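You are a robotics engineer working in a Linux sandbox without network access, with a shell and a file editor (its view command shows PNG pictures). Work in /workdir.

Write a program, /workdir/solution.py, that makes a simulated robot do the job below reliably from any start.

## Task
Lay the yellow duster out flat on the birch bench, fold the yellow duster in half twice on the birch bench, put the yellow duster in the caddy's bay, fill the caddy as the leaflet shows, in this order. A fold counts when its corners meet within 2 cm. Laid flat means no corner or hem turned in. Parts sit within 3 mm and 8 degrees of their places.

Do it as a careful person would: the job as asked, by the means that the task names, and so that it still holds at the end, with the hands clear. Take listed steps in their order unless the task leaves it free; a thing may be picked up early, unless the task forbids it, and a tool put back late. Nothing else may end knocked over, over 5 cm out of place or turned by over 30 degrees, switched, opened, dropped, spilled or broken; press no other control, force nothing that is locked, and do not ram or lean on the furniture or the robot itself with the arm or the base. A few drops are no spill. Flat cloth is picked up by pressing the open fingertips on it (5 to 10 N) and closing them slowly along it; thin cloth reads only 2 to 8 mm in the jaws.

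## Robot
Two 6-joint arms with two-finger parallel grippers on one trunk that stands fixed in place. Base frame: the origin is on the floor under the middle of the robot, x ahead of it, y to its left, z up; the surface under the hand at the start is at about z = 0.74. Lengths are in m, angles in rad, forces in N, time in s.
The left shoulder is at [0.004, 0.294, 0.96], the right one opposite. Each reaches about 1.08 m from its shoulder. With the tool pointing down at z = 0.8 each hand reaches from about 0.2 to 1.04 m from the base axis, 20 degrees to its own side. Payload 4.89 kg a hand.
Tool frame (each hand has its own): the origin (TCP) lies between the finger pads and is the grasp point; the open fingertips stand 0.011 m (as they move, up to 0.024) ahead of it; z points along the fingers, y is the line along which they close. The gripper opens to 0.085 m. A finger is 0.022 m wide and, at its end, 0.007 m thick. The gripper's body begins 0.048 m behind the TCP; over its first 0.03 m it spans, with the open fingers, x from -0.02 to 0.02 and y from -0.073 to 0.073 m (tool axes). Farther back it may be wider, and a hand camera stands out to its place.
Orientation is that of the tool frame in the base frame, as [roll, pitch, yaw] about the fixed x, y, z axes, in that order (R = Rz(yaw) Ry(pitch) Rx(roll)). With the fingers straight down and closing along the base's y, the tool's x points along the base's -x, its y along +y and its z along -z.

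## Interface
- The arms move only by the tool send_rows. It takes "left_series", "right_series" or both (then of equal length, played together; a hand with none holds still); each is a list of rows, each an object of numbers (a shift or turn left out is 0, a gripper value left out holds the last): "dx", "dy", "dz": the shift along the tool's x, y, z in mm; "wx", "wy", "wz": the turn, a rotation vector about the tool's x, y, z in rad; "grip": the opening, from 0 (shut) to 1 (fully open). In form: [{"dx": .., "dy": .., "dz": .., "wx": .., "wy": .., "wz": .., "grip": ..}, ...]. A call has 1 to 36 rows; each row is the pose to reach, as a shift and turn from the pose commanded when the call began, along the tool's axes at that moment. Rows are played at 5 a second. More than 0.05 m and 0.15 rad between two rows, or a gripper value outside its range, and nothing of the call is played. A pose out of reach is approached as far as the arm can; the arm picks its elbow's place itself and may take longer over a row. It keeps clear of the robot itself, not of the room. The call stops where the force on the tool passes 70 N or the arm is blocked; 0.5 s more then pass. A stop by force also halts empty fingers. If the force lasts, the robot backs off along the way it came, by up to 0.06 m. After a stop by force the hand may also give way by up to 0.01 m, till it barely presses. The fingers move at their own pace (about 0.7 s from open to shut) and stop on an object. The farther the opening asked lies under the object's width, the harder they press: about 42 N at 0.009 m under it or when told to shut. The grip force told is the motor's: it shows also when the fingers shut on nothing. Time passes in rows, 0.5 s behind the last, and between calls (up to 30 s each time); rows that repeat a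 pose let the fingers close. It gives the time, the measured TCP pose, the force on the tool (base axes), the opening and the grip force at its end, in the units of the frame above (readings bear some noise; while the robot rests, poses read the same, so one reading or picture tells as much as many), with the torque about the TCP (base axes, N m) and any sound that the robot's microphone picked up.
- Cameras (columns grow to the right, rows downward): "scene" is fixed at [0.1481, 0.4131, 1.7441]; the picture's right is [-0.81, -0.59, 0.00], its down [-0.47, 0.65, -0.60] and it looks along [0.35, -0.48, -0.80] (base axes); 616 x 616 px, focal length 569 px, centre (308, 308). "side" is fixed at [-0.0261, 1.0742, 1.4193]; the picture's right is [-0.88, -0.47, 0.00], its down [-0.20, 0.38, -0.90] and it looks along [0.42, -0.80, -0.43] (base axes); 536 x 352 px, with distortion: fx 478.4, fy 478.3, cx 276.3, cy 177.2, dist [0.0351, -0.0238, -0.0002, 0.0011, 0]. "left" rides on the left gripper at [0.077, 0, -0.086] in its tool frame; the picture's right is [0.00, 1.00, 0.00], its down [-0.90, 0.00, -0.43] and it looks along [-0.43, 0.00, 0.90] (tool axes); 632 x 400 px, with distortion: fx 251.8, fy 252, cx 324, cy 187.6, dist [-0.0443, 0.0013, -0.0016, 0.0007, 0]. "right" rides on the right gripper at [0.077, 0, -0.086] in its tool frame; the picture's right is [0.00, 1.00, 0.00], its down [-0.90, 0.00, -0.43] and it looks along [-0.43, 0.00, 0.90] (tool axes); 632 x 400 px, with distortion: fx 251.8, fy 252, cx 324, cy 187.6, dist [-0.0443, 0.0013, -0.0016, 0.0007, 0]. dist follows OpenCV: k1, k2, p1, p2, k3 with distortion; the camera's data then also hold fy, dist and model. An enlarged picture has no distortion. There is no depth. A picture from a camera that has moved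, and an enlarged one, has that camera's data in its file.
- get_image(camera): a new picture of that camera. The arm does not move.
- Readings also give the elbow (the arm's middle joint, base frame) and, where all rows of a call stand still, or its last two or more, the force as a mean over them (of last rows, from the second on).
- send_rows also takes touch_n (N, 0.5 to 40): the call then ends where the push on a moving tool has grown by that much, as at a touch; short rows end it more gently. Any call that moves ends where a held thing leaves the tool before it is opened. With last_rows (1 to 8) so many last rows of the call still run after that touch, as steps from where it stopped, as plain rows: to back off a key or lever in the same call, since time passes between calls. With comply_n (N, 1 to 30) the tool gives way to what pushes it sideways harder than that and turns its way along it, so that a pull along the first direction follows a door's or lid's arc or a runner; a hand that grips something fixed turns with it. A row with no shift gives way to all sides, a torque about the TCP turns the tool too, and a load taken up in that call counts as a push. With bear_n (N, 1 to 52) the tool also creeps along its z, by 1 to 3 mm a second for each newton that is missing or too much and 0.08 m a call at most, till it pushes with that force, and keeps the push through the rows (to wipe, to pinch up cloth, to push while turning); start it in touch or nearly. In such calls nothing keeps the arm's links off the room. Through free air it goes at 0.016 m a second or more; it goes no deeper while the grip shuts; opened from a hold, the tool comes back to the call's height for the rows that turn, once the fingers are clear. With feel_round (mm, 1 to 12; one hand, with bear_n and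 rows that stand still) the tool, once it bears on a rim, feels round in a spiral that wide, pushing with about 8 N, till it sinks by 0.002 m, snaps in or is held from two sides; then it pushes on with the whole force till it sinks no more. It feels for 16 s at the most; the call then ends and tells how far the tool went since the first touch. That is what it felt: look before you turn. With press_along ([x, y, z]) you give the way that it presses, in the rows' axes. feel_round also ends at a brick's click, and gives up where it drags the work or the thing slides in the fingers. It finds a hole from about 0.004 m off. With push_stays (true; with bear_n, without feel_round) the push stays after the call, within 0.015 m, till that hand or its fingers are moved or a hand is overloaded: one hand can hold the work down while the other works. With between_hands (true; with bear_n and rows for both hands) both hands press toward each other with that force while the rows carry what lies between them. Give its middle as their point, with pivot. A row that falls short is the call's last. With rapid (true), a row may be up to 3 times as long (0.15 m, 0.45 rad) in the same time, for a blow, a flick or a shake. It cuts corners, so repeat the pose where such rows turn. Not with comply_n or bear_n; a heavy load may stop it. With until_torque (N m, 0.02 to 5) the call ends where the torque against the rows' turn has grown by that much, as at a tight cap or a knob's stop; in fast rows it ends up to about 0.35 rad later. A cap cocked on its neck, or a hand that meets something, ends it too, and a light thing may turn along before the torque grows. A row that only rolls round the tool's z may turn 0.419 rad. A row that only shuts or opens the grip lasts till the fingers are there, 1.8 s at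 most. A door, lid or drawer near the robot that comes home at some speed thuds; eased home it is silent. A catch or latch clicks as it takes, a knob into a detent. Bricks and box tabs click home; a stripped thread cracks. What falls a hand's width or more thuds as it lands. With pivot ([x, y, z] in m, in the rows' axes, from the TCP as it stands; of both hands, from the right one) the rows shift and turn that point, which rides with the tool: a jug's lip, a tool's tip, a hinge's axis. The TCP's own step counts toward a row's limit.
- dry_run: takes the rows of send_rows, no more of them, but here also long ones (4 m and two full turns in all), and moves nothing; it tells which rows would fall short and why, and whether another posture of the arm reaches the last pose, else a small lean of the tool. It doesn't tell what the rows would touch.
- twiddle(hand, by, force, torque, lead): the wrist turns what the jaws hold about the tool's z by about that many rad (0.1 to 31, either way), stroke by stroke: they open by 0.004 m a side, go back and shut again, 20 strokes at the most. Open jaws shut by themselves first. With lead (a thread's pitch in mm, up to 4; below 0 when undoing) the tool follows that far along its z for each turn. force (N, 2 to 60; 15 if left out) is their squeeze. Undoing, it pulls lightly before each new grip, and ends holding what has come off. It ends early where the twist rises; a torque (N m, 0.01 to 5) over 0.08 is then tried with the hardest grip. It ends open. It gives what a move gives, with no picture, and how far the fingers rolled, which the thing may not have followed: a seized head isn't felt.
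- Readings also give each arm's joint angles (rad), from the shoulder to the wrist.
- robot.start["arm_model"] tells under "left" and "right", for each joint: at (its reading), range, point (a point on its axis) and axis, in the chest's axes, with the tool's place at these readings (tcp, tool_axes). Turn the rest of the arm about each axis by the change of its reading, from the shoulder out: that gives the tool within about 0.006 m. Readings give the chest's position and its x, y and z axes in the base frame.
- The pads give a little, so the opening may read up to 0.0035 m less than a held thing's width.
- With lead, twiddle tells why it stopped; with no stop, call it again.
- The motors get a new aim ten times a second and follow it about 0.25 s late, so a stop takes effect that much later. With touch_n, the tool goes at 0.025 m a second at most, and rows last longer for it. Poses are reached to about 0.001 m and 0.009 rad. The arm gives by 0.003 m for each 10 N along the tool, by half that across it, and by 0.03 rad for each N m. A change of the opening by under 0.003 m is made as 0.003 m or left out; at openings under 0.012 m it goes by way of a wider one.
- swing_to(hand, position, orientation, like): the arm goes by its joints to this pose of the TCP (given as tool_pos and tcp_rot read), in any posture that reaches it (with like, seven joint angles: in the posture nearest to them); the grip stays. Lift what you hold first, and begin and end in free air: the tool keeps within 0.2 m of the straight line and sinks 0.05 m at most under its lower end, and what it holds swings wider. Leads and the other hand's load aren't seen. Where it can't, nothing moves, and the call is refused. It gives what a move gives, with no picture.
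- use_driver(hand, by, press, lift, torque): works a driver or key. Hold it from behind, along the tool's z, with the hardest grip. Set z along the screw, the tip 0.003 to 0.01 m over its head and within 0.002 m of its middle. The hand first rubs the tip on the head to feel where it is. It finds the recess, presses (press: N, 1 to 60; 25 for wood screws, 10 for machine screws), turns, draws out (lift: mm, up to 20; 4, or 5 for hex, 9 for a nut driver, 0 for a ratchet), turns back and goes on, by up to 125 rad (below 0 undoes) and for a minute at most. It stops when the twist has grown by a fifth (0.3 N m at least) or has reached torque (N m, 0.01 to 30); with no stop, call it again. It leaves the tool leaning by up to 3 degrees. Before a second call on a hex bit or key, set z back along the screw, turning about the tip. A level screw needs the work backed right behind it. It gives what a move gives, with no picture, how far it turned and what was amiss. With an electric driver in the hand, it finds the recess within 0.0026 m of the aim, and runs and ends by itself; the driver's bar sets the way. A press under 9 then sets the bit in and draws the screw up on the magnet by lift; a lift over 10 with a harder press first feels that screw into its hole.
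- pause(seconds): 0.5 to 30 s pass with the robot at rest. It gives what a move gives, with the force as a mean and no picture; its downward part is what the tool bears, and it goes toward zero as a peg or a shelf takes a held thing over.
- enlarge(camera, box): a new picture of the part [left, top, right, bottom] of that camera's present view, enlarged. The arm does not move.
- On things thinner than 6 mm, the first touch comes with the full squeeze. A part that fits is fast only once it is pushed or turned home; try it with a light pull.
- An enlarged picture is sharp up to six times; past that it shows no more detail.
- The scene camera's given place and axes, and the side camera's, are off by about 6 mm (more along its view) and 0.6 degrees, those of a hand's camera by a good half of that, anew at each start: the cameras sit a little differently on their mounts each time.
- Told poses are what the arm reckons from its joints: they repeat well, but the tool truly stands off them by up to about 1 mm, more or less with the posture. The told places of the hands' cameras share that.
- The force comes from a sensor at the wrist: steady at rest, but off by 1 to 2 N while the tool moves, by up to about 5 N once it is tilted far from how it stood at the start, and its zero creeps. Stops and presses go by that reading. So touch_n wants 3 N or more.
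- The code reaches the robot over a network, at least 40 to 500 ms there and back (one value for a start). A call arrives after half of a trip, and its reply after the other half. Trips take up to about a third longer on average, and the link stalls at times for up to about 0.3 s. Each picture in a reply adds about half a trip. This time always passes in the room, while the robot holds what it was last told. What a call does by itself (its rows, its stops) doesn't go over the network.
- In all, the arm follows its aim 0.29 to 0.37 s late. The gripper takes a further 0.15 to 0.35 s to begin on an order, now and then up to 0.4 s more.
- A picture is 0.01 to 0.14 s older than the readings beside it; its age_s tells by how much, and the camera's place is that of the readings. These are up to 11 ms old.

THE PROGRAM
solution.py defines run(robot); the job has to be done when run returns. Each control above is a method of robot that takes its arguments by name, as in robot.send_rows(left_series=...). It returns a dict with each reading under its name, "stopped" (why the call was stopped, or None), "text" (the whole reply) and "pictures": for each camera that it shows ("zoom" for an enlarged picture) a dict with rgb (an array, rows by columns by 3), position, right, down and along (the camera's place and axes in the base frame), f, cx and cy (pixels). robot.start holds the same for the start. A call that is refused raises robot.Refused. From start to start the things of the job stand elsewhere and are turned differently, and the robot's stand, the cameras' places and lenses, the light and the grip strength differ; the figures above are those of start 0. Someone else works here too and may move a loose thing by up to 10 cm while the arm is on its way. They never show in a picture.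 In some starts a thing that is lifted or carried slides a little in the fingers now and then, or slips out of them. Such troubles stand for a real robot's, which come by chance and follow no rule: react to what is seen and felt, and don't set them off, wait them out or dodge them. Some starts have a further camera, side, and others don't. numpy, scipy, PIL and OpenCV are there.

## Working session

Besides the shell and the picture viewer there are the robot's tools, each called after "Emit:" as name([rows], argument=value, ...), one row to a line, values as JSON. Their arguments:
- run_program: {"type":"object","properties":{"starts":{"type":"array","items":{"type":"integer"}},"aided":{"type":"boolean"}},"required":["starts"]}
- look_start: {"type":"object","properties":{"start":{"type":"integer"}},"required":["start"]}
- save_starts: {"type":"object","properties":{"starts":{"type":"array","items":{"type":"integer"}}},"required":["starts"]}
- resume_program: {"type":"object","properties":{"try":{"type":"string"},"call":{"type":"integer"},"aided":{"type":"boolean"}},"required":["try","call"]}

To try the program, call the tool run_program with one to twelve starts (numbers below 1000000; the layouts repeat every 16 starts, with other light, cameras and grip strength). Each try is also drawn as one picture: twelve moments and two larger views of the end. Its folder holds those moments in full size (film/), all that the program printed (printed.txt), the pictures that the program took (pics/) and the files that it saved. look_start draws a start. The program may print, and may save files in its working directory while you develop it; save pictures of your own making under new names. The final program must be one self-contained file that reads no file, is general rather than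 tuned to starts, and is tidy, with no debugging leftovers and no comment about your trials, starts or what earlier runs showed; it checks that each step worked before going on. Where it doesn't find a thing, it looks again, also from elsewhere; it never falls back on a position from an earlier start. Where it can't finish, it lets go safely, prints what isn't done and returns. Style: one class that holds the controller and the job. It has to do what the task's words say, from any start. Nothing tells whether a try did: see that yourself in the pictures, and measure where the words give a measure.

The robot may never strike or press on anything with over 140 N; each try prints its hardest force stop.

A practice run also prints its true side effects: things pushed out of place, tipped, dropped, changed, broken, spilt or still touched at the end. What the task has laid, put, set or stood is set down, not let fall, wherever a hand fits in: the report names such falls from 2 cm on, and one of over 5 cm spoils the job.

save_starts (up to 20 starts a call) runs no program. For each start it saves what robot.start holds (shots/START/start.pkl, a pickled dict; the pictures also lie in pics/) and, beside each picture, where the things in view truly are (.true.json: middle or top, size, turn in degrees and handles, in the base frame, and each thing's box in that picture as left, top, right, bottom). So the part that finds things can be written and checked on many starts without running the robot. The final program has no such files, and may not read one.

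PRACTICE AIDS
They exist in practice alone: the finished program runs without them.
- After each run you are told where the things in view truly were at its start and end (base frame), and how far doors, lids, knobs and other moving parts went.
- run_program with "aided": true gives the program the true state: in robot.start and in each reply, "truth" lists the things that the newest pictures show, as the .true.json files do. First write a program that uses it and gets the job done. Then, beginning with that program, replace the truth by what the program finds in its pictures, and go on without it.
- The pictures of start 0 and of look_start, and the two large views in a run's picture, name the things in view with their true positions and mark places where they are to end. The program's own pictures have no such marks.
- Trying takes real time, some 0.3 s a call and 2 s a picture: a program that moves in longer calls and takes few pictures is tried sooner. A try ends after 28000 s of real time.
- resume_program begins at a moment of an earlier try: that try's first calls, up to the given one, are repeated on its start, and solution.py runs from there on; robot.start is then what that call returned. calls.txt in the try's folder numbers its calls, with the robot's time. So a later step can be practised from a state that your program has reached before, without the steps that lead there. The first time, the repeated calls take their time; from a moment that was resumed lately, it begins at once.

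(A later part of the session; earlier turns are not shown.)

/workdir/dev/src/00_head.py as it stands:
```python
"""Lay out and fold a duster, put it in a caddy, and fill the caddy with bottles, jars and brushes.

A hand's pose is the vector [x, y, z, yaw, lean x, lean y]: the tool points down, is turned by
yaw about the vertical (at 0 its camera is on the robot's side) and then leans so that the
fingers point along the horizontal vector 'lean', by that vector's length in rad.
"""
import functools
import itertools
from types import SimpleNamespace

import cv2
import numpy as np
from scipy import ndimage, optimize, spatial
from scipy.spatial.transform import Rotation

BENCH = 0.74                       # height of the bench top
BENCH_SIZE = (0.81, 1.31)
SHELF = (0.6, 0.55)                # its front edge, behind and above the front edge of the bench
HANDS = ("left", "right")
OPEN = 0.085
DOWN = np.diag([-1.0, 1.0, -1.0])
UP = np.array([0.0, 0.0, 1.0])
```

View /workdir/v/a.png

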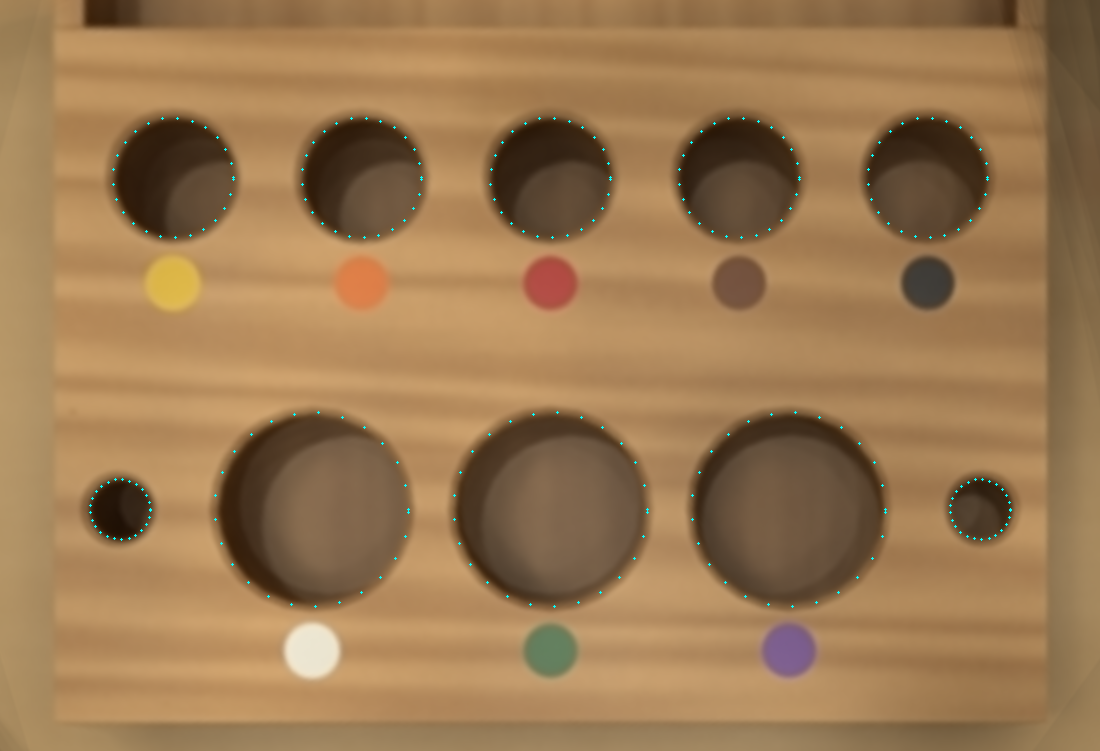

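```bash
cd /workdir/dev && ls -la && cat build.sh && cat 00_head.py 10_geom.py 20_cam.py
```

```text
total 40156
drwxr-xr-x 3 agent agent     4096 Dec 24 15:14 .
drwxr-xr-x 9 agent agent     4096 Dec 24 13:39 ..
-rw-r--r-- 1 agent agent     4799 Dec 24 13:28 base.py
-rwxr-xr-x 1 agent agent      307 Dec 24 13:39 build.sh
-rw-r--r-- 1 agent agent      602 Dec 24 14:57 cal6.py
-rw-r--r-- 1 agent agent      574 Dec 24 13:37 chk_ik.py
-rw-r--r-- 1 agent agent     2845 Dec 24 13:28 cl0.py
-rw-r--r-- 1 agent agent      557 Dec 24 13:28 col.py
-rw-r--r-- 1 agent agent     1610 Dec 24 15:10 d11.py
-rw-r--r-- 1 agent agent 38534512 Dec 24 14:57 d6.pkl
-rw-r--r-- 1 agent agent     4116 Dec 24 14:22 devlib.py
-rw-r--r-- 1 agent agent      845 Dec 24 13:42 dv.py
-rw-r--r-- 1 agent agent     1265 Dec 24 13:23 e1.py
-rw-r--r-- 1 agent agent     2700 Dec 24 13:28 e2.py
-rw-r--r-- 1 agent agent     1319 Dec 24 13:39 e3.py
-rw-r--r-- 1 agent agent      633 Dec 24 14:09 e4.py
-rw-r--r-- 1 agent agent     1096 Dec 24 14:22 e5.py
-rw-r--r-- 1 agent agent     1449 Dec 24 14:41 e6.py
-rw-r--r-- 1 agent agent     1326 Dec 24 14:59 e7.py
-rwxr-xr-x 1 agent agent      285 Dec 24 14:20 lg.sh
-rw-r--r-- 1 agent agent    61688 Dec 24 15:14 lib.py
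-rw-r--r-- 1 agent agent        0 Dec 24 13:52 log.txt
-rw-r--r-- 1 agent agent      580 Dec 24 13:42 m1.py
-rw-r--r-- 1 agent agent     1278 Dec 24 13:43 m2.py
-rw-r--r-- 1 agent agent     1173 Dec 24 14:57 p1.py
-rw-r--r-- 1 agent agent     1134 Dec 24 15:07 r1.py
-rw-r--r-- 1 agent agent     1803 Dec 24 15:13 r2.py
-rw-r--r-- 1 agent agent     2071 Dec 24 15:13 r3.py
-rw-r--r-- 1 agent agent     1447 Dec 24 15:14 r4.py
-rw-r--r-- 1 agent agent     1244 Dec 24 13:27 room.py
-rw-r--r-- 1 agent agent     2788 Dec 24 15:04 s1.py
drwxr-xr-x 2 agent agent     4096 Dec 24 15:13 src
-rw-r--r-- 1 agent agent     1100 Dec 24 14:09 t1.py
-rw-r--r-- 1 agent agent      386 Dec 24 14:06 t2.py
-rw-r--r-- 1 agent agent     1239 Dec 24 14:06 t3.py
-rw-r--r-- 1 agent agent      611 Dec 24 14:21 t4.py
-rw-r--r-- 1 agent agent      434 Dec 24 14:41 t5.py
-rw-r--r-- 1 agent agent  2358702 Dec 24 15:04 tones.pkl
-rw-r--r-- 1 agent agent     1990 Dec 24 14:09 vc.py
-rw-r--r-- 1 agent agent      751 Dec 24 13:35 vl.py
-rw-r--r-- 1 agent agent      485 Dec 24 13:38 vl2.py
#!/bin/bash
# usage: build.sh [experiment.py]
cd /workdir/dev
if [ -n "$1" ]; then cat $(ls src/[0-8]*.py) devlib.py "$@" > ../solution.py; else cat src/*.py > ../solution.py; fi
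cat $(ls src/[0-8]*.py) > lib.py
python3 -m py_compile ../solution.py && echo built $(wc -l < ../solution.py) lines $(date +%T)cat: 00_head.py: No such file or directory
cat: 10_geom.py: No such file or directory
cat: 20_cam.py: No such file or directory
```

```bash
cd /workdir/dev && cat 25_paint.py 27_room.py 30_caddy.py
```

```text
cat: 25_paint.py: No such file or directory
cat: 27_room.py: No such file or directory
cat: 30_caddy.py: No such file or directory
```

```bash
cd /workdir/dev/src && wc -l * && cat 00_head.py 10_geom.py 20_cam.py
```

```text
   22 00_head.py
  144 10_geom.py
   65 20_cam.py
   92 25_paint.py
   65 27_room.py
  106 30_caddy.py
   77 35_duster.py
  163 40_parts.py
  132 50_ctl.py
   80 55_room.py
  197 60_cloth.py
    4 90_run.py
 1147 total
"""Lay out and fold a duster, put it in a caddy, and fill the caddy with bottles, jars and brushes.

A hand's pose is the vector [x, y, z, yaw, lean x, lean y]: the tool points down, is turned by
yaw about the vertical (at 0 its camera is on the robot's side) and then leans so that the
fingers point along the horizontal vector 'lean', by that vector's length in rad.
"""
import functools
import itertools
from types import SimpleNamespace

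import cv2
import numpy as np
from scipy import ndimage, optimize, spatial
from scipy.spatial.transform import Rotation

BENCH = 0.74                       # height of the bench top
BENCH_SIZE = (0.81, 1.31)
SHELF = (0.6, 0.55)                # its front edge, behind and above the front edge of the bench
HANDS = ("left", "right")
OPEN = 0.085
DOWN = np.diag([-1.0, 1.0, -1.0])
UP = np.array([0.0, 0.0, 1.0])


# ---------------------------------------------------------------- geometry

def unit(v):
    v = np.asarray(v, float)
    return v / np.maximum(np.linalg.norm(v, axis=-1, keepdims=True), 1e-12)


def length(v):
    return np.linalg.norm(v, axis=-1)


def wrap(angle):
    return (angle + np.pi) % (2 * np.pi) - np.pi


def heading(v):
    v = np.asarray(v)
    return np.arctan2(v[..., 1], v[..., 0])


def way(angle):
    """The horizontal unit vector with this heading."""
    return np.stack([np.cos(angle), np.sin(angle)], -1)


def across(v):
    """A horizontal vector turned a quarter turn to the left."""
    v = np.asarray(v)
    return np.stack([-v[..., 1], v[..., 0]], -1)


def turned(v, angle):
    v = np.asarray(v, float)
    return v * np.cos(angle) + across(v) * np.sin(angle)


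def at_height(xy, z):
    xy = np.asarray(xy, float)[..., :2]
    return np.concatenate([xy, np.broadcast_to(np.asarray(z, float)[..., None], xy.shape[:-1] + (1,))], -1)


def pose_of(place, yaw=0.0, lean=(0.0, 0.0)):
    return np.array([*place, yaw, *lean], float)


def raised(pose, by):
    return pose + np.array([0, 0, by, 0, 0, 0])


def axes_of(pose):
    """The tool's axes (as columns) at a pose, or at each of many."""
    pose = np.asarray(pose, float)
    flat = pose.reshape(-1, 6)
    swing = Rotation.from_rotvec(np.stack([flat[:, 5], -flat[:, 4], 0 * flat[:, 4]], 1))
    twist = Rotation.from_rotvec(flat[:, 3:4] * UP)
    return ((swing * twist).as_matrix() @ DOWN).reshape(pose.shape[:-1] + (3, 3))


def pose_from(place, axes):
    lean = unit(axes[:2, 2]) * np.arccos(np.clip(-axes[2, 2], -1, 1))
    twist = Rotation.from_rotvec([-lean[1], lean[0], 0]).as_matrix() @ axes @ DOWN
    return pose_of(place, heading(twist[:, 0]), lean)


def tip_reach(opening):
    """How far the fingertips stand ahead of the TCP at this opening."""
    return np.sqrt(0.0575 ** 2 - (opening / 2 - 0.0055) ** 2) - 0.033


def tip_pose(tip, yaw, lean, opening):
    """The pose that has the middle of the fingertips at this place."""
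    pose = pose_of(tip, yaw, lean)
    pose[:3] -= tip_reach(opening) * axes_of(pose)[:, 2]
    return pose


def hand_balls(opening):
    """Balls (x, y, z, radius in the tool frame) that cover the gripper and its camera."""
    half, tip = opening / 2, tip_reach(opening)
    balls = [(0, 0, -0.092, 0.040), (0, 0, -0.125, 0.042), (0.05, 0, -0.112, 0.018)]
    balls += [(0.082 + dx, dy, -0.098 + dx * 0.48, 0.019) for dx in (-0.011, 0.011) for dy in (-0.011, 0.011)]
    for side in (-1, 1):
        balls += [(x, side * (half + 0.0037), tip - z, 0.0037)
                  for x in (-0.0075, 0, 0.0075) for z in (0.0037, 0.010, 0.017, 0.025, 0.033)]
        balls += [(x, side * (half + y), tip - z, r) for x in (-0.007, 0.007)
                  for y, z, r in ((0.006, 0.030, 0.006), (0.009, 0.039, 0.008), (0.018, 0.048, 0.009),
                                  (0.024, 0.058, 0.008))]
        balls += [(0, side * (0.045 + half * 0.35), -0.062, 0.016), (0, side * (0.012 + half / 2), -0.058, 0.02)]
    return np.array(balls)


def arm_balls(shoulder, poses):
    """Balls that cover the arm at each pose, their radii, and how far each pose is within reach.

    The arm is solved in the posture that it starts in, with the elbow up.
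    """
    side = np.sign(shoulder[1])
    axes = axes_of(poses)
    along = axes[:, :, 2]
    wrist = poses[:, :3] - 0.242 * along
    span = length(wrist[:, :2] - shoulder[:2])
    pan = heading(wrist[:, :2] - shoulder[:2]) + side * np.arcsin(np.minimum(0.134 / span, 1))
    ahead = at_height(way(pan), 0.0)
    inward = -side * np.cross(UP, ahead)
    link = unit(np.cross(along, -side * inward))
    knuckle = wrist - 0.1 * link
    out, up = np.sum((knuckle - shoulder) * ahead, 1), knuckle[:, 2] - shoulder[2]
    reach = np.hypot(out, up)
    rise = np.arctan2(up, out) + np.arccos(np.clip((0.425 ** 2 + reach ** 2 - 0.392 ** 2) / (0.85 * reach), -1, 1))
    elbow = shoulder + 0.425 * (np.cos(rise)[:, None] * ahead + np.sin(rise)[:, None] * UP)
    forearm_end = knuckle - 0.134 * inward
    roll = np.arctan2(np.sum(np.cross(link, axes[:, :, 0]) * along, 1), -np.sum(link * axes[:, :, 0], 1))
    within = np.min([0.812 - reach, reach - 0.16, out - 0.07, span - 0.19, (2.98 - np.abs(roll)) * 0.1], 0)
    capsules = [(shoulder + 0.04 * inward, shoulder + 0.16 * inward, 0.062, 3),
                (shoulder + 0.138 * inward, elbow + 0.138 * inward, 0.052, 8),
                (elbow + 0.15 * inward, elbow + 0.02 * inward, 0.06, 3),
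                (elbow + 0.007 * inward, forearm_end + 0.007 * inward, 0.041, 10),
                (forearm_end - 0.013 * inward, knuckle, 0.042, 5),
                (knuckle - 0.02 * link, wrist, 0.042, 4),
                (wrist - 0.02 * along, wrist + 0.09 * along, 0.043, 4)]
    centres = np.stack([a + (b - a) * t for a, b, _, n in capsules for t in np.linspace(0, 1, n)], 1)
    return centres, np.array([r for _, _, r, n in capsules for _ in range(n)]), within


def box_gap(points, centre, yaw, half):
    """Distance of points from a box that is turned about the vertical."""
    offset = points - centre
    local = np.concatenate([turned(offset[..., :2], -yaw), offset[..., 2:]], -1)
    beyond = np.abs(local) - half
    return length(np.maximum(beyond, 0)) + np.minimum(beyond.max(-1), 0)


def hull_gap(points, faces):
    """Distance of points from a convex body, by the planes of its faces."""
    return (points @ faces[:, :3].T + faces[:, 3]).max(-1)


def cylinder_gap(points, foot, axis, height, radius):
    offset = points - foot
    up = offset @ axis
    beyond = np.stack([length(offset - up[..., None] * axis) - radius, np.abs(up - height / 2) - height / 2], -1)
    return length(np.maximum(beyond, 0)) + np.minimum(beyond.max(-1), 0)


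# ---------------------------------------------------------------- pictures

def project(view, points):
    """Pixel places (column, row) of points in a view."""
    local = (np.asarray(points, float) - view.eye) @ view.axes.T
    depth = np.maximum(local[..., 2], 1e-3)
    x, y = np.clip(local[..., 0] / depth, -2, 2), np.clip(local[..., 1] / depth, -2, 2)
    k1, k2, p1, p2, k3 = view.dist
    r2 = x * x + y * y
    gain = 1 + r2 * (k1 + r2 * (k2 + r2 * k3))
    u = x * gain + 2 * p1 * x * y + p2 * (r2 + 2 * x * x)
    v = y * gain + p1 * (r2 + 2 * y * y) + 2 * p2 * x * y
    return np.stack([u * view.focal[0], v * view.focal[1]], -1) + view.centre


def sample(image, pixels):
    """An image's values at pixel places, zero outside of it."""
    flat = np.asarray(pixels, np.float32).reshape(-1, 2)
    count = len(flat)
    grid = np.resize(flat, (count // 1024 + 1, 1024, 2))
    values = cv2.remap(image, grid, None, cv2.INTER_LINEAR).reshape((-1,) + image.shape[2:])
    return values[:count].reshape(np.shape(pixels)[:-1] + image.shape[2:])


def plan_grid(low, high, step):
    """The places (x, y) of the cells of a map of the bench; rows run along x."""
    return np.stack(np.meshgrid(np.arange(low[0], high[0], step), np.arange(low[1], high[1], step), indexing="ij"), -1)


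def tones(rgb):
    """Log brightness, redness (red over green) and yellowness (green over blue) of colours."""
    logs = np.log(np.asarray(rgb, np.float32) + 4)
    return np.stack([logs.mean(-1), logs[..., 0] - logs[..., 1], logs[..., 1] - logs[..., 2]], -1)


def height_map(views, grid, heights):
    """For each cell of a map, the height at which the grain of the surface agrees best between views, and how well."""
    greys = [np.log(view.rgb.astype(np.float32).sum(-1) + 12) for view in views]
    scores = []
    for height in heights:
        grains = []
        for view, grey in zip(views, greys):
            grain = sample(grey, project(view, at_height(grid, height)))
            grain = cv2.GaussianBlur(grain, (0, 0), 0.6) - cv2.GaussianBlur(grain, (0, 0), 2.0)
            grains.append(grain / np.sqrt(cv2.GaussianBlur(grain * grain, (0, 0), 2.2) + 1e-7))
        products = np.sum(grains, 0) ** 2 - np.sum(np.square(grains), 0)
        scores.append(cv2.GaussianBlur(products / (len(views) * (len(views) - 1)), (0, 0), 3.0))
    weights = np.exp(25 * (scores - np.max(scores, 0))) * (np.abs(heights[:, None, None] - heights[np.argmax(scores, 0)]) < 0.003)
    return np.tensordot(heights, weights, 1) / weights.sum(0), np.max(scores, 0)


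def mounted(view, mount):
    """The view with its camera shifted and turned by the mount's error, in the camera's axes."""
    axes = Rotation.from_rotvec(mount[3:]).as_matrix() @ view.told_axes
    return SimpleNamespace(**{**vars(view), "eye": view.told_eye + mount[:3] @ view.told_axes, "axes": axes})


def view_from(picture):
    left, _, right = np.linalg.svd(np.array([picture["right"], picture["down"], picture["along"]], float))
    return SimpleNamespace(rgb=np.ascontiguousarray(picture["rgb"]), told_eye=np.array(picture["position"], float),
                           told_axes=left @ right, focal=(picture["f"], picture.get("fy", picture["f"])),
                           centre=np.array([picture["cx"], picture["cy"]]) - 0.5,
                           dist=np.array(picture.get("dist", np.zeros(5)), float))
```

```bash
cd /workdir/dev/src && cat 25_paint.py 27_room.py 30_caddy.py 35_duster.py
```

```text
# ---------------------------------------------------------------- colours

# Tones in full light as differences from the bench's, their spread, and the share of sheen that may lie on them.
PAINTS = {"wood": ((0.0, 0.0, 0.0), 0.035, 0.2),
          "board": ((-0.2, -0.35, -0.21), 0.04, 0.05),
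          "shirt": ((-0.55, -0.7, -0.22), 0.08, 0.03),
          "duster": ((-0.25, 0.04, 0.68), 0.1, 0.0),
          "white": ((0.35, -0.14, -0.21), 0.035, 0.3),
          "cream": ((0.25, -0.13, -0.12), 0.035, 0.3),
          "amber": ((-1.25, 0.28, 0.25), 0.08, 0.06),
          "pine": ((-0.3, 0.06, 1.25), 0.08, 0.6),
          "cherry": ((-0.6, 0.55, 0.9), 0.08, 0.6),
          "mahogany": ((-0.65, 1.1, -0.05), 0.08, 0.6),
          "walnut": ((-0.9, 0.3, 0.22), 0.06, 0.6),
          "ebony": ((-1.45, -0.16, -0.22), 0.05, 0.6),
          "dark": ((-0.7, -0.68, 0.16), 0.08, 0.4),
          "gilt": ((-0.5, 0.2, -0.92), 0.08, 0.6),
          "brush": ((-0.85, -0.45, -0.65), 0.1, 0.15)}
SHEEN = np.array([0.0, -0.17, -0.3])
SHADE = np.array([1.0, -0.06, -0.12])
TONE_LOW, TONE_STEP, TONE_CELLS = np.array([-3.3, -1.8, -1.4]), np.array([0.15, 0.025, 0.025]), np.array([32, 140, 140])


def tone_cells(tone):
    return tuple(np.moveaxis(np.clip(np.round((tone - TONE_LOW) / TONE_STEP), 0, TONE_CELLS - 1).astype(int), -1, 0))


@functools.cache
def paint_table(paint):
    """How likely the paint is to show each tone, in light or shade, with or without sheen."""
    tone, spread, gloss = PAINTS[paint]
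    to_logs = np.array([[3, 3, 3], [2, -1, -1], [1, 1, -2]]) / 3
    lit = np.exp(2.2 * (tone + np.linspace(-0.9, 0.2, 60)[:, None, None] * SHADE) @ to_logs)
    sheen = gloss * np.linspace(0, 1, 200)[:, None] ** 5 * np.exp(2.2 * SHEEN @ to_logs)
    table = np.zeros(TONE_CELLS, np.float32)
    np.add.at(table, tone_cells(np.log(lit + sheen) / 2.2 @ np.linalg.inv(to_logs)), 1 / 12000)
    return ndimage.gaussian_filter(table, np.array([0.17, spread, spread]) / TONE_STEP) / float(TONE_STEP.prod())


@functools.cache
def chance_table(paint):
    """The chance that a tone belongs to the paint rather than to another or to something unknown."""
    others = sum(paint_table(other) * (1 if other in ("wood", "board") else 0.2) for other in PAINTS if other != paint)
    return paint_table(paint) / (paint_table(paint) + others + 0.05)


def chances(view, points, paints):
    """For each of the paints, the chance that a view shows it at these points; nan where it doesn't show them."""
    pixels = project(view, points)
    cells = tone_cells(tones(sample(view.rgb, pixels)) - view.wood)
    seen = sample(view.clear, pixels) == 255
    return [np.where(seen, chance_table(paint)[cells], np.nan) for paint in paints]


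def average(values, axis=0, blank=0.0):
    """The mean of the values that are known."""
    known = ~np.isnan(values)
    return (np.where(known, values, 0).sum(axis) + 1e-3 * blank) / (known.sum(axis) + 1e-3)


def paint_map(views, points, paint):
    return average([chances(view, points, [paint])[0] for view in views])


def wood_tone(views):
    """The tone of the bench in full light, as the camera of these views from above shows it."""
    grid = at_height(plan_grid((0.4, -0.55), (0.68, 0.6), 0.004), BENCH)
    tone = np.vstack([tones(sample(view.rgb, project(view, grid)))[sample(view.clear, project(view, grid)) == 255]
                      for view in views])
    tone = tone[tone[:, 1] > np.percentile(tone[:, 1], 60) - 0.12]
    tone = tone - (tone[:, :1] - np.percentile(tone[:, 0], 75)) * SHADE
    return np.percentile(tone, 40, axis=0)


def clear_of_fingers(view, pose, opening):
    """A mask of the part of a hand camera's picture that the gripper leaves free."""
    balls = hand_balls(opening)
    centres = pose[:3] + balls[:, :3] @ axes_of(pose).T
    depths = (centres - view.eye) @ view.axes[2]
    clear = np.full(view.rgb.shape[:2], 255, np.uint8)
    for pixel, depth, ball in zip(project(view, centres), depths, balls):
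        if ball[2] > -0.08:
            cv2.circle(clear, np.round(pixel).astype(int).tolist(), int(view.focal[0] * (ball[3] + 0.005) / depth), 0, -1)
    return clear


def hide(view, points):
    """Leave out of a view what lies behind the convex body with these corners."""
    edges = [np.linspace(a, b, 12) for a, b in itertools.combinations(points, 2)]
    cv2.fillConvexPoly(view.clear, cv2.convexHull(np.int32(project(view, np.vstack(edges)))), 0)


# ---------------------------------------------------------------- the room

BOARD_TOP = 0.75
BOARD_HALF = (0.135, 0.1)
HOLDER = ((0.105, 0.0), (0.016, 0.05, 0.032))      # the brushes' holder on the board: middle and half size
LEAFLET = (0.193, 0.42, 0.265)                     # it leans back from its front edge


def find_corner(views):
    """The bench's near right corner, by the steps in tone along its front edge and its two ends."""
    def steps(places, normal):
        found = []
        for view in views:
            inner, outer = (project(view, at_height(places + side * np.array(normal), BENCH)) for side in (0.005, -0.005))
            seen = (sample(view.clear, inner) == 255) & (sample(view.clear, outer) == 255)
            step = (tones(sample(view.rgb, inner)) - tones(sample(view.rgb, outer))) @ (1, 0, 3)
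            found.append(np.where(seen, np.clip(step, -0.25, 0.25), np.nan))
        return ndimage.gaussian_filter1d(average(np.concatenate(found, 1), 1), 2.5)

    front = plan_grid((0.15, -0.55), (0.5, 0.55), 0.002)
    x = front[np.argmax(steps(front[:, ::3], (1, 0))), 0, 0]
    end = plan_grid((x + 0.02, -0.85), (x + 0.45, -0.45), 0.002).swapaxes(0, 1)[:, ::3]
    return np.array([x, end[np.argmax(steps(end, (0, 1)) + steps(end + (0, BENCH_SIZE[1]), (0, -1))), 0, 1]])


def find_rectangle(views, grid, paint, half, depth=1.0):
    """The pose (x, y, yaw) at which a rectangle's rim, from its front edge to some depth, fits a paint best, and how well."""
    share = np.float32(paint_map(views, grid, paint) - 0.5)
    cells = plan_grid((-80, -80), (81, 81), 1) * (grid[1, 0, 0] - grid[0, 0, 0])
    fits = []
    for yaw in np.radians(np.arange(-36, 37, 1.5)):
        local = turned(cells, -yaw)
        beyond = (np.abs(local) - half).max(-1)
        kernel = np.float32(-np.tanh(beyond / 0.002) * (np.abs(beyond) < 0.015) * (local[..., 0] < depth - half[0]))
        scores = 2 * cv2.filter2D(share, -1, kernel, borderType=cv2.BORDER_CONSTANT) / np.abs(kernel).sum()
        fits.append((np.array([*grid[np.unravel_index(np.argmax(scores), scores.shape)][:2], yaw]), scores.max()))
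    return max(fits, key=lambda fit: fit[1])


def find_leaflet(views, corner):
    """A hull round the standing leaflet, or None."""
    deep, wide, high = LEAFLET
    grid = at_height(plan_grid(corner + (0.2, 0.05), corner + (0.75, 1.25), 0.003), BENCH + 0.002)
    pose, fit = find_rectangle(views, grid, "white", (deep / 2, wide / 2), 0.015)
    profile = ((-deep / 2, -0.05), (-deep / 2, 0.005), (deep / 2 - 0.03, high), (deep / 2, high), (deep / 2, -0.05))
    points = [at_height(pose[:2] + turned((x, y), pose[2]), BENCH + z) for x, z in profile for y in (-wide / 2, wide / 2)]
    return spatial.ConvexHull(points) if fit > 0.6 else None


def find_shirt(views, corner):
    """A hull round the heaped shirt, or None."""
    grid = plan_grid(corner, corner + BENCH_SIZE, 0.004)
    cells = grid[largest_patch(ndimage.binary_opening(paint_map(views, at_height(grid, BENCH + 0.015), "shirt") > 0.6))]
    if len(cells) < 700:
        return None
    middle = cells.mean(0)
    points = [at_height(cells, BENCH - 0.05), at_height(cells, BENCH + 0.04), at_height((cells + middle) / 2, BENCH + 0.08)]
    return spatial.ConvexHull(np.vstack(points))


def largest_patch(mask):
    labels, count = ndimage.label(mask)
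    return ndimage.binary_fill_holes(labels == 1 + np.argmax(np.bincount(labels.ravel())[1:])) if count else mask


# ---------------------------------------------------------------- the caddy

# The caddy's frame: origin in its middle, y from the sockets toward the bay.
CADDY_TOP = 0.7692
CADDY_HALF = (0.100, 0.165)
BAY_MIDDLE = (0.0, 0.0675)
BAY_FLOOR = 0.747
DOT_RADIUS = 0.0054
# The coloured dot before each socket, and how its tones differ from the wood's.
DOTS = {"pine": ((-0.0755, -0.0765), (-0.02, -0.06, 0.55)),
        "cherry": ((-0.03774, -0.0765), (-0.15, 0.36, 0.10)),
        "mahogany": ((0.0, -0.0765), (-0.38, 0.62, -0.38)),
        "walnut": ((0.03774, -0.0765), (-0.45, 0.05, -0.20)),
        "ebony": ((0.0755, -0.0765), (-0.80, -0.26, -0.38)),
        "clear": ((-0.0477, -0.15), (0.42, -0.22, -0.35)),
        "dark": ((0.0, -0.15), (-0.28, -0.55, -0.15)),
        "gilt": ((0.0477, -0.15), (-0.15, 0.04, -0.90))}
DOT_PLACES = np.array([place for place, _ in DOTS.values()])
DOT_TONES = np.array([tone for _, tone in DOTS.values()])


def on_caddy(caddy, local, z=CADDY_TOP):
    return at_height(caddy[:2] + turned(local, caddy[2]), z)


def likeness(contrast, expected):
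    """From 0 to 1: how well a difference of tones matches the expected one."""
    along = contrast @ expected / length(expected)
    return np.clip(along / (0.5 * length(expected)), 0, 1) * (along / (length(contrast) + 1e-6)) ** 4


def search_caddy(view, low, high):
    """The caddy's rough pose inside a rectangle of the bench, by the pattern of its dots, and their number."""
    step = 0.002
    grid = plan_grid(low, high, step)
    top = tones(sample(view.rgb, project(view, at_height(grid, CADDY_TOP))))
    ring = np.abs(length(plan_grid((-5, -5), (6, 6), 1)) - 4.2) < 0.6
    around = np.stack([ndimage.median_filter(top[..., k], footprint=ring) for k in range(3)], -1)
    contrast = cv2.GaussianBlur(top, (0, 0), 0.8) - around
    maps = [cv2.copyMakeBorder(cv2.GaussianBlur(cv2.dilate(likeness(contrast, tone), np.ones((2, 2))), (0, 0), 0.7),
                               40, 40, 40, 40, cv2.BORDER_CONSTANT) for tone in DOT_TONES]
    middle = DOT_PLACES.mean(0)
    best = (-1.0, None)
    for yaw in np.radians(np.arange(0, 360, 2)):
        shifts = np.round(turned(DOT_PLACES - middle, yaw) / step).astype(int) + 40
        total = sum(m[i:i + len(grid), j:j + grid.shape[1]] for m, (i, j) in zip(maps, shifts))
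        cell = np.unravel_index(np.argmax(total), total.shape)
        if total[cell] > best[0]:
            best = (total[cell], np.array([*(grid[cell] - step / 2 - turned(middle, yaw)), yaw]))
    return best[1], best[0]


def sight_dots(view, caddy):
    """The numbers and the pixel places of those dots that the view shows whole, near where they are expected."""
    rays = way(np.linspace(0, 2 * np.pi, 32, endpoint=False))
    radii = np.arange(0.0015, 0.0095, 0.0002)
    shifts = plan_grid((-0.005, -0.005), (0.0051, 0.0051), 0.001).reshape(-1, 2)
    found = []
    for number, (middle, expected) in enumerate(zip(on_caddy(caddy, DOT_PLACES)[:, :2], DOT_TONES)):
        def tones_at(places):
            return tones(sample(view.rgb, project(view, at_height(places, CADDY_TOP))))

        def rim_likeness(places):
            inside, outside = (tones_at(places[..., None, :] + rays * r) for r in (0.0038, 0.007))
            return likeness(inside - outside, expected).mean(-1)

        middle = middle + shifts[np.argmax(rim_likeness(middle + shifts))]
        for _ in range(3):
            profile = tones_at(middle + rays[:, None] * radii[:, None]) @ expected
            fall = np.maximum(-ndimage.gaussian_filter1d(profile, 2, axis=1, order=1, mode="nearest"), 0)
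            fall = (fall * np.exp(-((radii - DOT_RADIUS) / 0.003) ** 2)) ** 4 + 1e-20
            rim = fall @ radii / fall.sum(1)
            design, weights = np.column_stack([rays, np.ones(32)]), np.ones(32)
            for _ in range(4):
                fit = np.linalg.lstsq(design * weights[:, None], rim * weights, rcond=None)[0]
                weights = 1 / np.hypot(1, (rim - design @ fit) / 0.0002)
            middle = middle + fit[:2]
        round_enough = np.mean(np.abs(rim - design @ fit) < 0.0006) > 0.75 and abs(fit[2] - DOT_RADIUS) < 0.0008
        if round_enough and rim_likeness(middle) > 0.5:
            found.append((number, project(view, at_height(middle, CADDY_TOP))))
    return [number for number, _ in found], np.array([pixel for _, pixel in found]).reshape(-1, 2)


def fit_caddy(sightings, caddy, mount=None):
    """Fit the caddy's pose to sightings (view, dot numbers, pixels); given a mount, the camera's error too.

    Returns the pose, the mount and the typical miss in m.
    """
    def misses(values):
        result = []
        for view, numbers, pixels in sightings:
            view = view if mount is None else mounted(view, values[3:])
            dots = on_caddy(values[:3], DOT_PLACES[numbers])
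            depth = (dots - view.eye) @ view.axes[2]
            result.append(((project(view, dots) - pixels) * depth[:, None] / view.focal[0]).ravel())
        return np.concatenate(result)

    def costs(values):
        prior = [] if mount is None else values[3:] / np.repeat([0.004, 0.007], 3)
        return np.concatenate([misses(values) / 0.0003, prior])

    first = caddy if mount is None else np.concatenate([caddy, mount])
    values = optimize.least_squares(costs, first, loss="soft_l1", x_scale=0.001).x
    return values[:3], values[3:], np.sqrt(np.mean(misses(values) ** 2))


# ---------------------------------------------------------------- the duster

DUSTER = 0.27                      # its side
STRIDE = 0.002                     # between the points of its outline


def duster_cover(view, grid):
    """From 0 to 1: how surely the duster covers each cell of a map of the bench in a view."""
    rgb = sample(view.rgb, project(view, at_height(grid, BENCH + 0.001)))
    tone = tones(cv2.GaussianBlur(rgb.astype(np.float32), (0, 0), 0.8))
    yellow = tone[..., 2] - tone[..., 1]
    wood = np.percentile(yellow[(rgb.max(-1) > 50) & (tone[..., 1] > 0.1)], 20)
    return np.clip((yellow - wood - 0.1) / 0.4, 0, 1) * (tone[..., 1] > 0) * (rgb.max(-1) > 12)


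def trace_duster(views, grid):
    """The duster's outline (anticlockwise), its thickness just inside each point of that, and its map of heights."""
    step = grid[1, 0, 0] - grid[0, 0, 0]
    cover = np.mean([duster_cover(view, grid) for view in views], 0)
    mask = largest_patch(ndimage.binary_opening(cover > 0.5))
    heights, agreement = height_map(views, grid, BENCH + np.concatenate([np.arange(-2, 12), np.arange(12, 56, 1.5)]) / 1000)
    heights = np.where(agreement > 0.15, heights - BENCH, 0.02)
    contours = cv2.findContours(np.uint8(mask), cv2.RETR_EXTERNAL, cv2.CHAIN_APPROX_NONE)[0]
    cells = ndimage.gaussian_filter1d(max(contours, key=len)[:, 0, ::-1] * 1.0, 1.5, axis=0, mode="wrap")
    if np.sum(across(cells) * np.roll(cells, -1, 0)) < 0:
        cells = cells[::-1]
    run = np.concatenate([[0], np.cumsum(length(np.diff(cells, axis=0)))])
    cells = np.stack([np.interp(np.arange(0, run[-1], STRIDE / step), run, column) for column in cells.T], 1)
    inward = way(corner_angles(cells, 0.012)[1])
    thickness = np.median([ndimage.map_coordinates(heights, (cells + inward * depth / step).T, order=0)
                           for depth in (0.005, 0.008, 0.011)], 0)
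    return SimpleNamespace(outline=grid[0, 0] + cells * step, thickness=thickness, cells=grid[mask], heights=heights[mask],
                           H=heights, A=agreement, cover=cover)


def corner_angles(outline, span=0.022):
    """The inner angle at each point of an outline, and the heading that halves it."""
    count = round(span / STRIDE)
    ahead, behind = (heading(np.roll(outline, shift, 0) - outline) for shift in (-count, count))
    angles = (behind - ahead) % (2 * np.pi)
    return angles, ahead + angles / 2


def find_hems(duster):
    """Stretches of the outline to take the duster by, the most promising first.

    Each is a pair of (place, inward heading, whether it is a corner); the cloth lies to the left of it.
    """
    outline, count = duster.outline, len(duster.outline)
    thin = np.clip((0.007 - duster.thickness) / 0.004, 0, 1)
    angles, inward = corner_angles(outline)
    corners = np.flatnonzero((angles == ndimage.minimum_filter1d(angles, 15, mode="wrap")) & (angles < 2.1))
    sure = np.exp(-(np.maximum(angles - 1.6, 0) / 0.35) ** 2) * (0.5 + 0.5 * ndimage.uniform_filter1d(thin, 21, mode="wrap"))
    ends = sorted({*corners, *(i for i in range(0, count, 6) if angles[i] > 2.3)})
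    hems = []
    for first, last in itertools.permutations(ends, 2):
        between = np.arange(first, first + (last - first) % count + 1) % count
        run = len(between) * STRIDE
        if length(outline[last] - outline[first]) < 0.085 or run > 1.08 * DUSTER or not {first, last} & {*corners}:
            continue
        kink = np.abs(angles[between[10:-10]] - np.pi).max()
        chance = (0.35 + 0.65 * np.clip(thin[between].mean() / 0.45, 0, 1)) / (1 + (kink / 0.6) ** 4)
        worth = run + sum(0.1 * sure[i] if i in corners else 0.04 * (thin[i] - 1) for i in (first, last))
        hems.append((chance * worth, [(outline[i], inward[i], i in corners) for i in (first, last)]))
    chosen = []
    for score, hem in sorted(hems, key=lambda hem: -hem[0]):
        if all(max(length(a[0] - b[0]) for a, b in zip(hem, other)) > 0.025 for _, other in chosen):
            chosen.append((score, hem))
    return chosen


def four_corners(outline):
    """The corners (anticlockwise) of a four-sided outline."""
    slant = np.radians(cv2.minAreaRect(np.float32(outline))[2]) + np.pi / 4
    return outline[np.argmax(outline @ way(slant + np.arange(4) * np.pi / 2).T, 0)]
```

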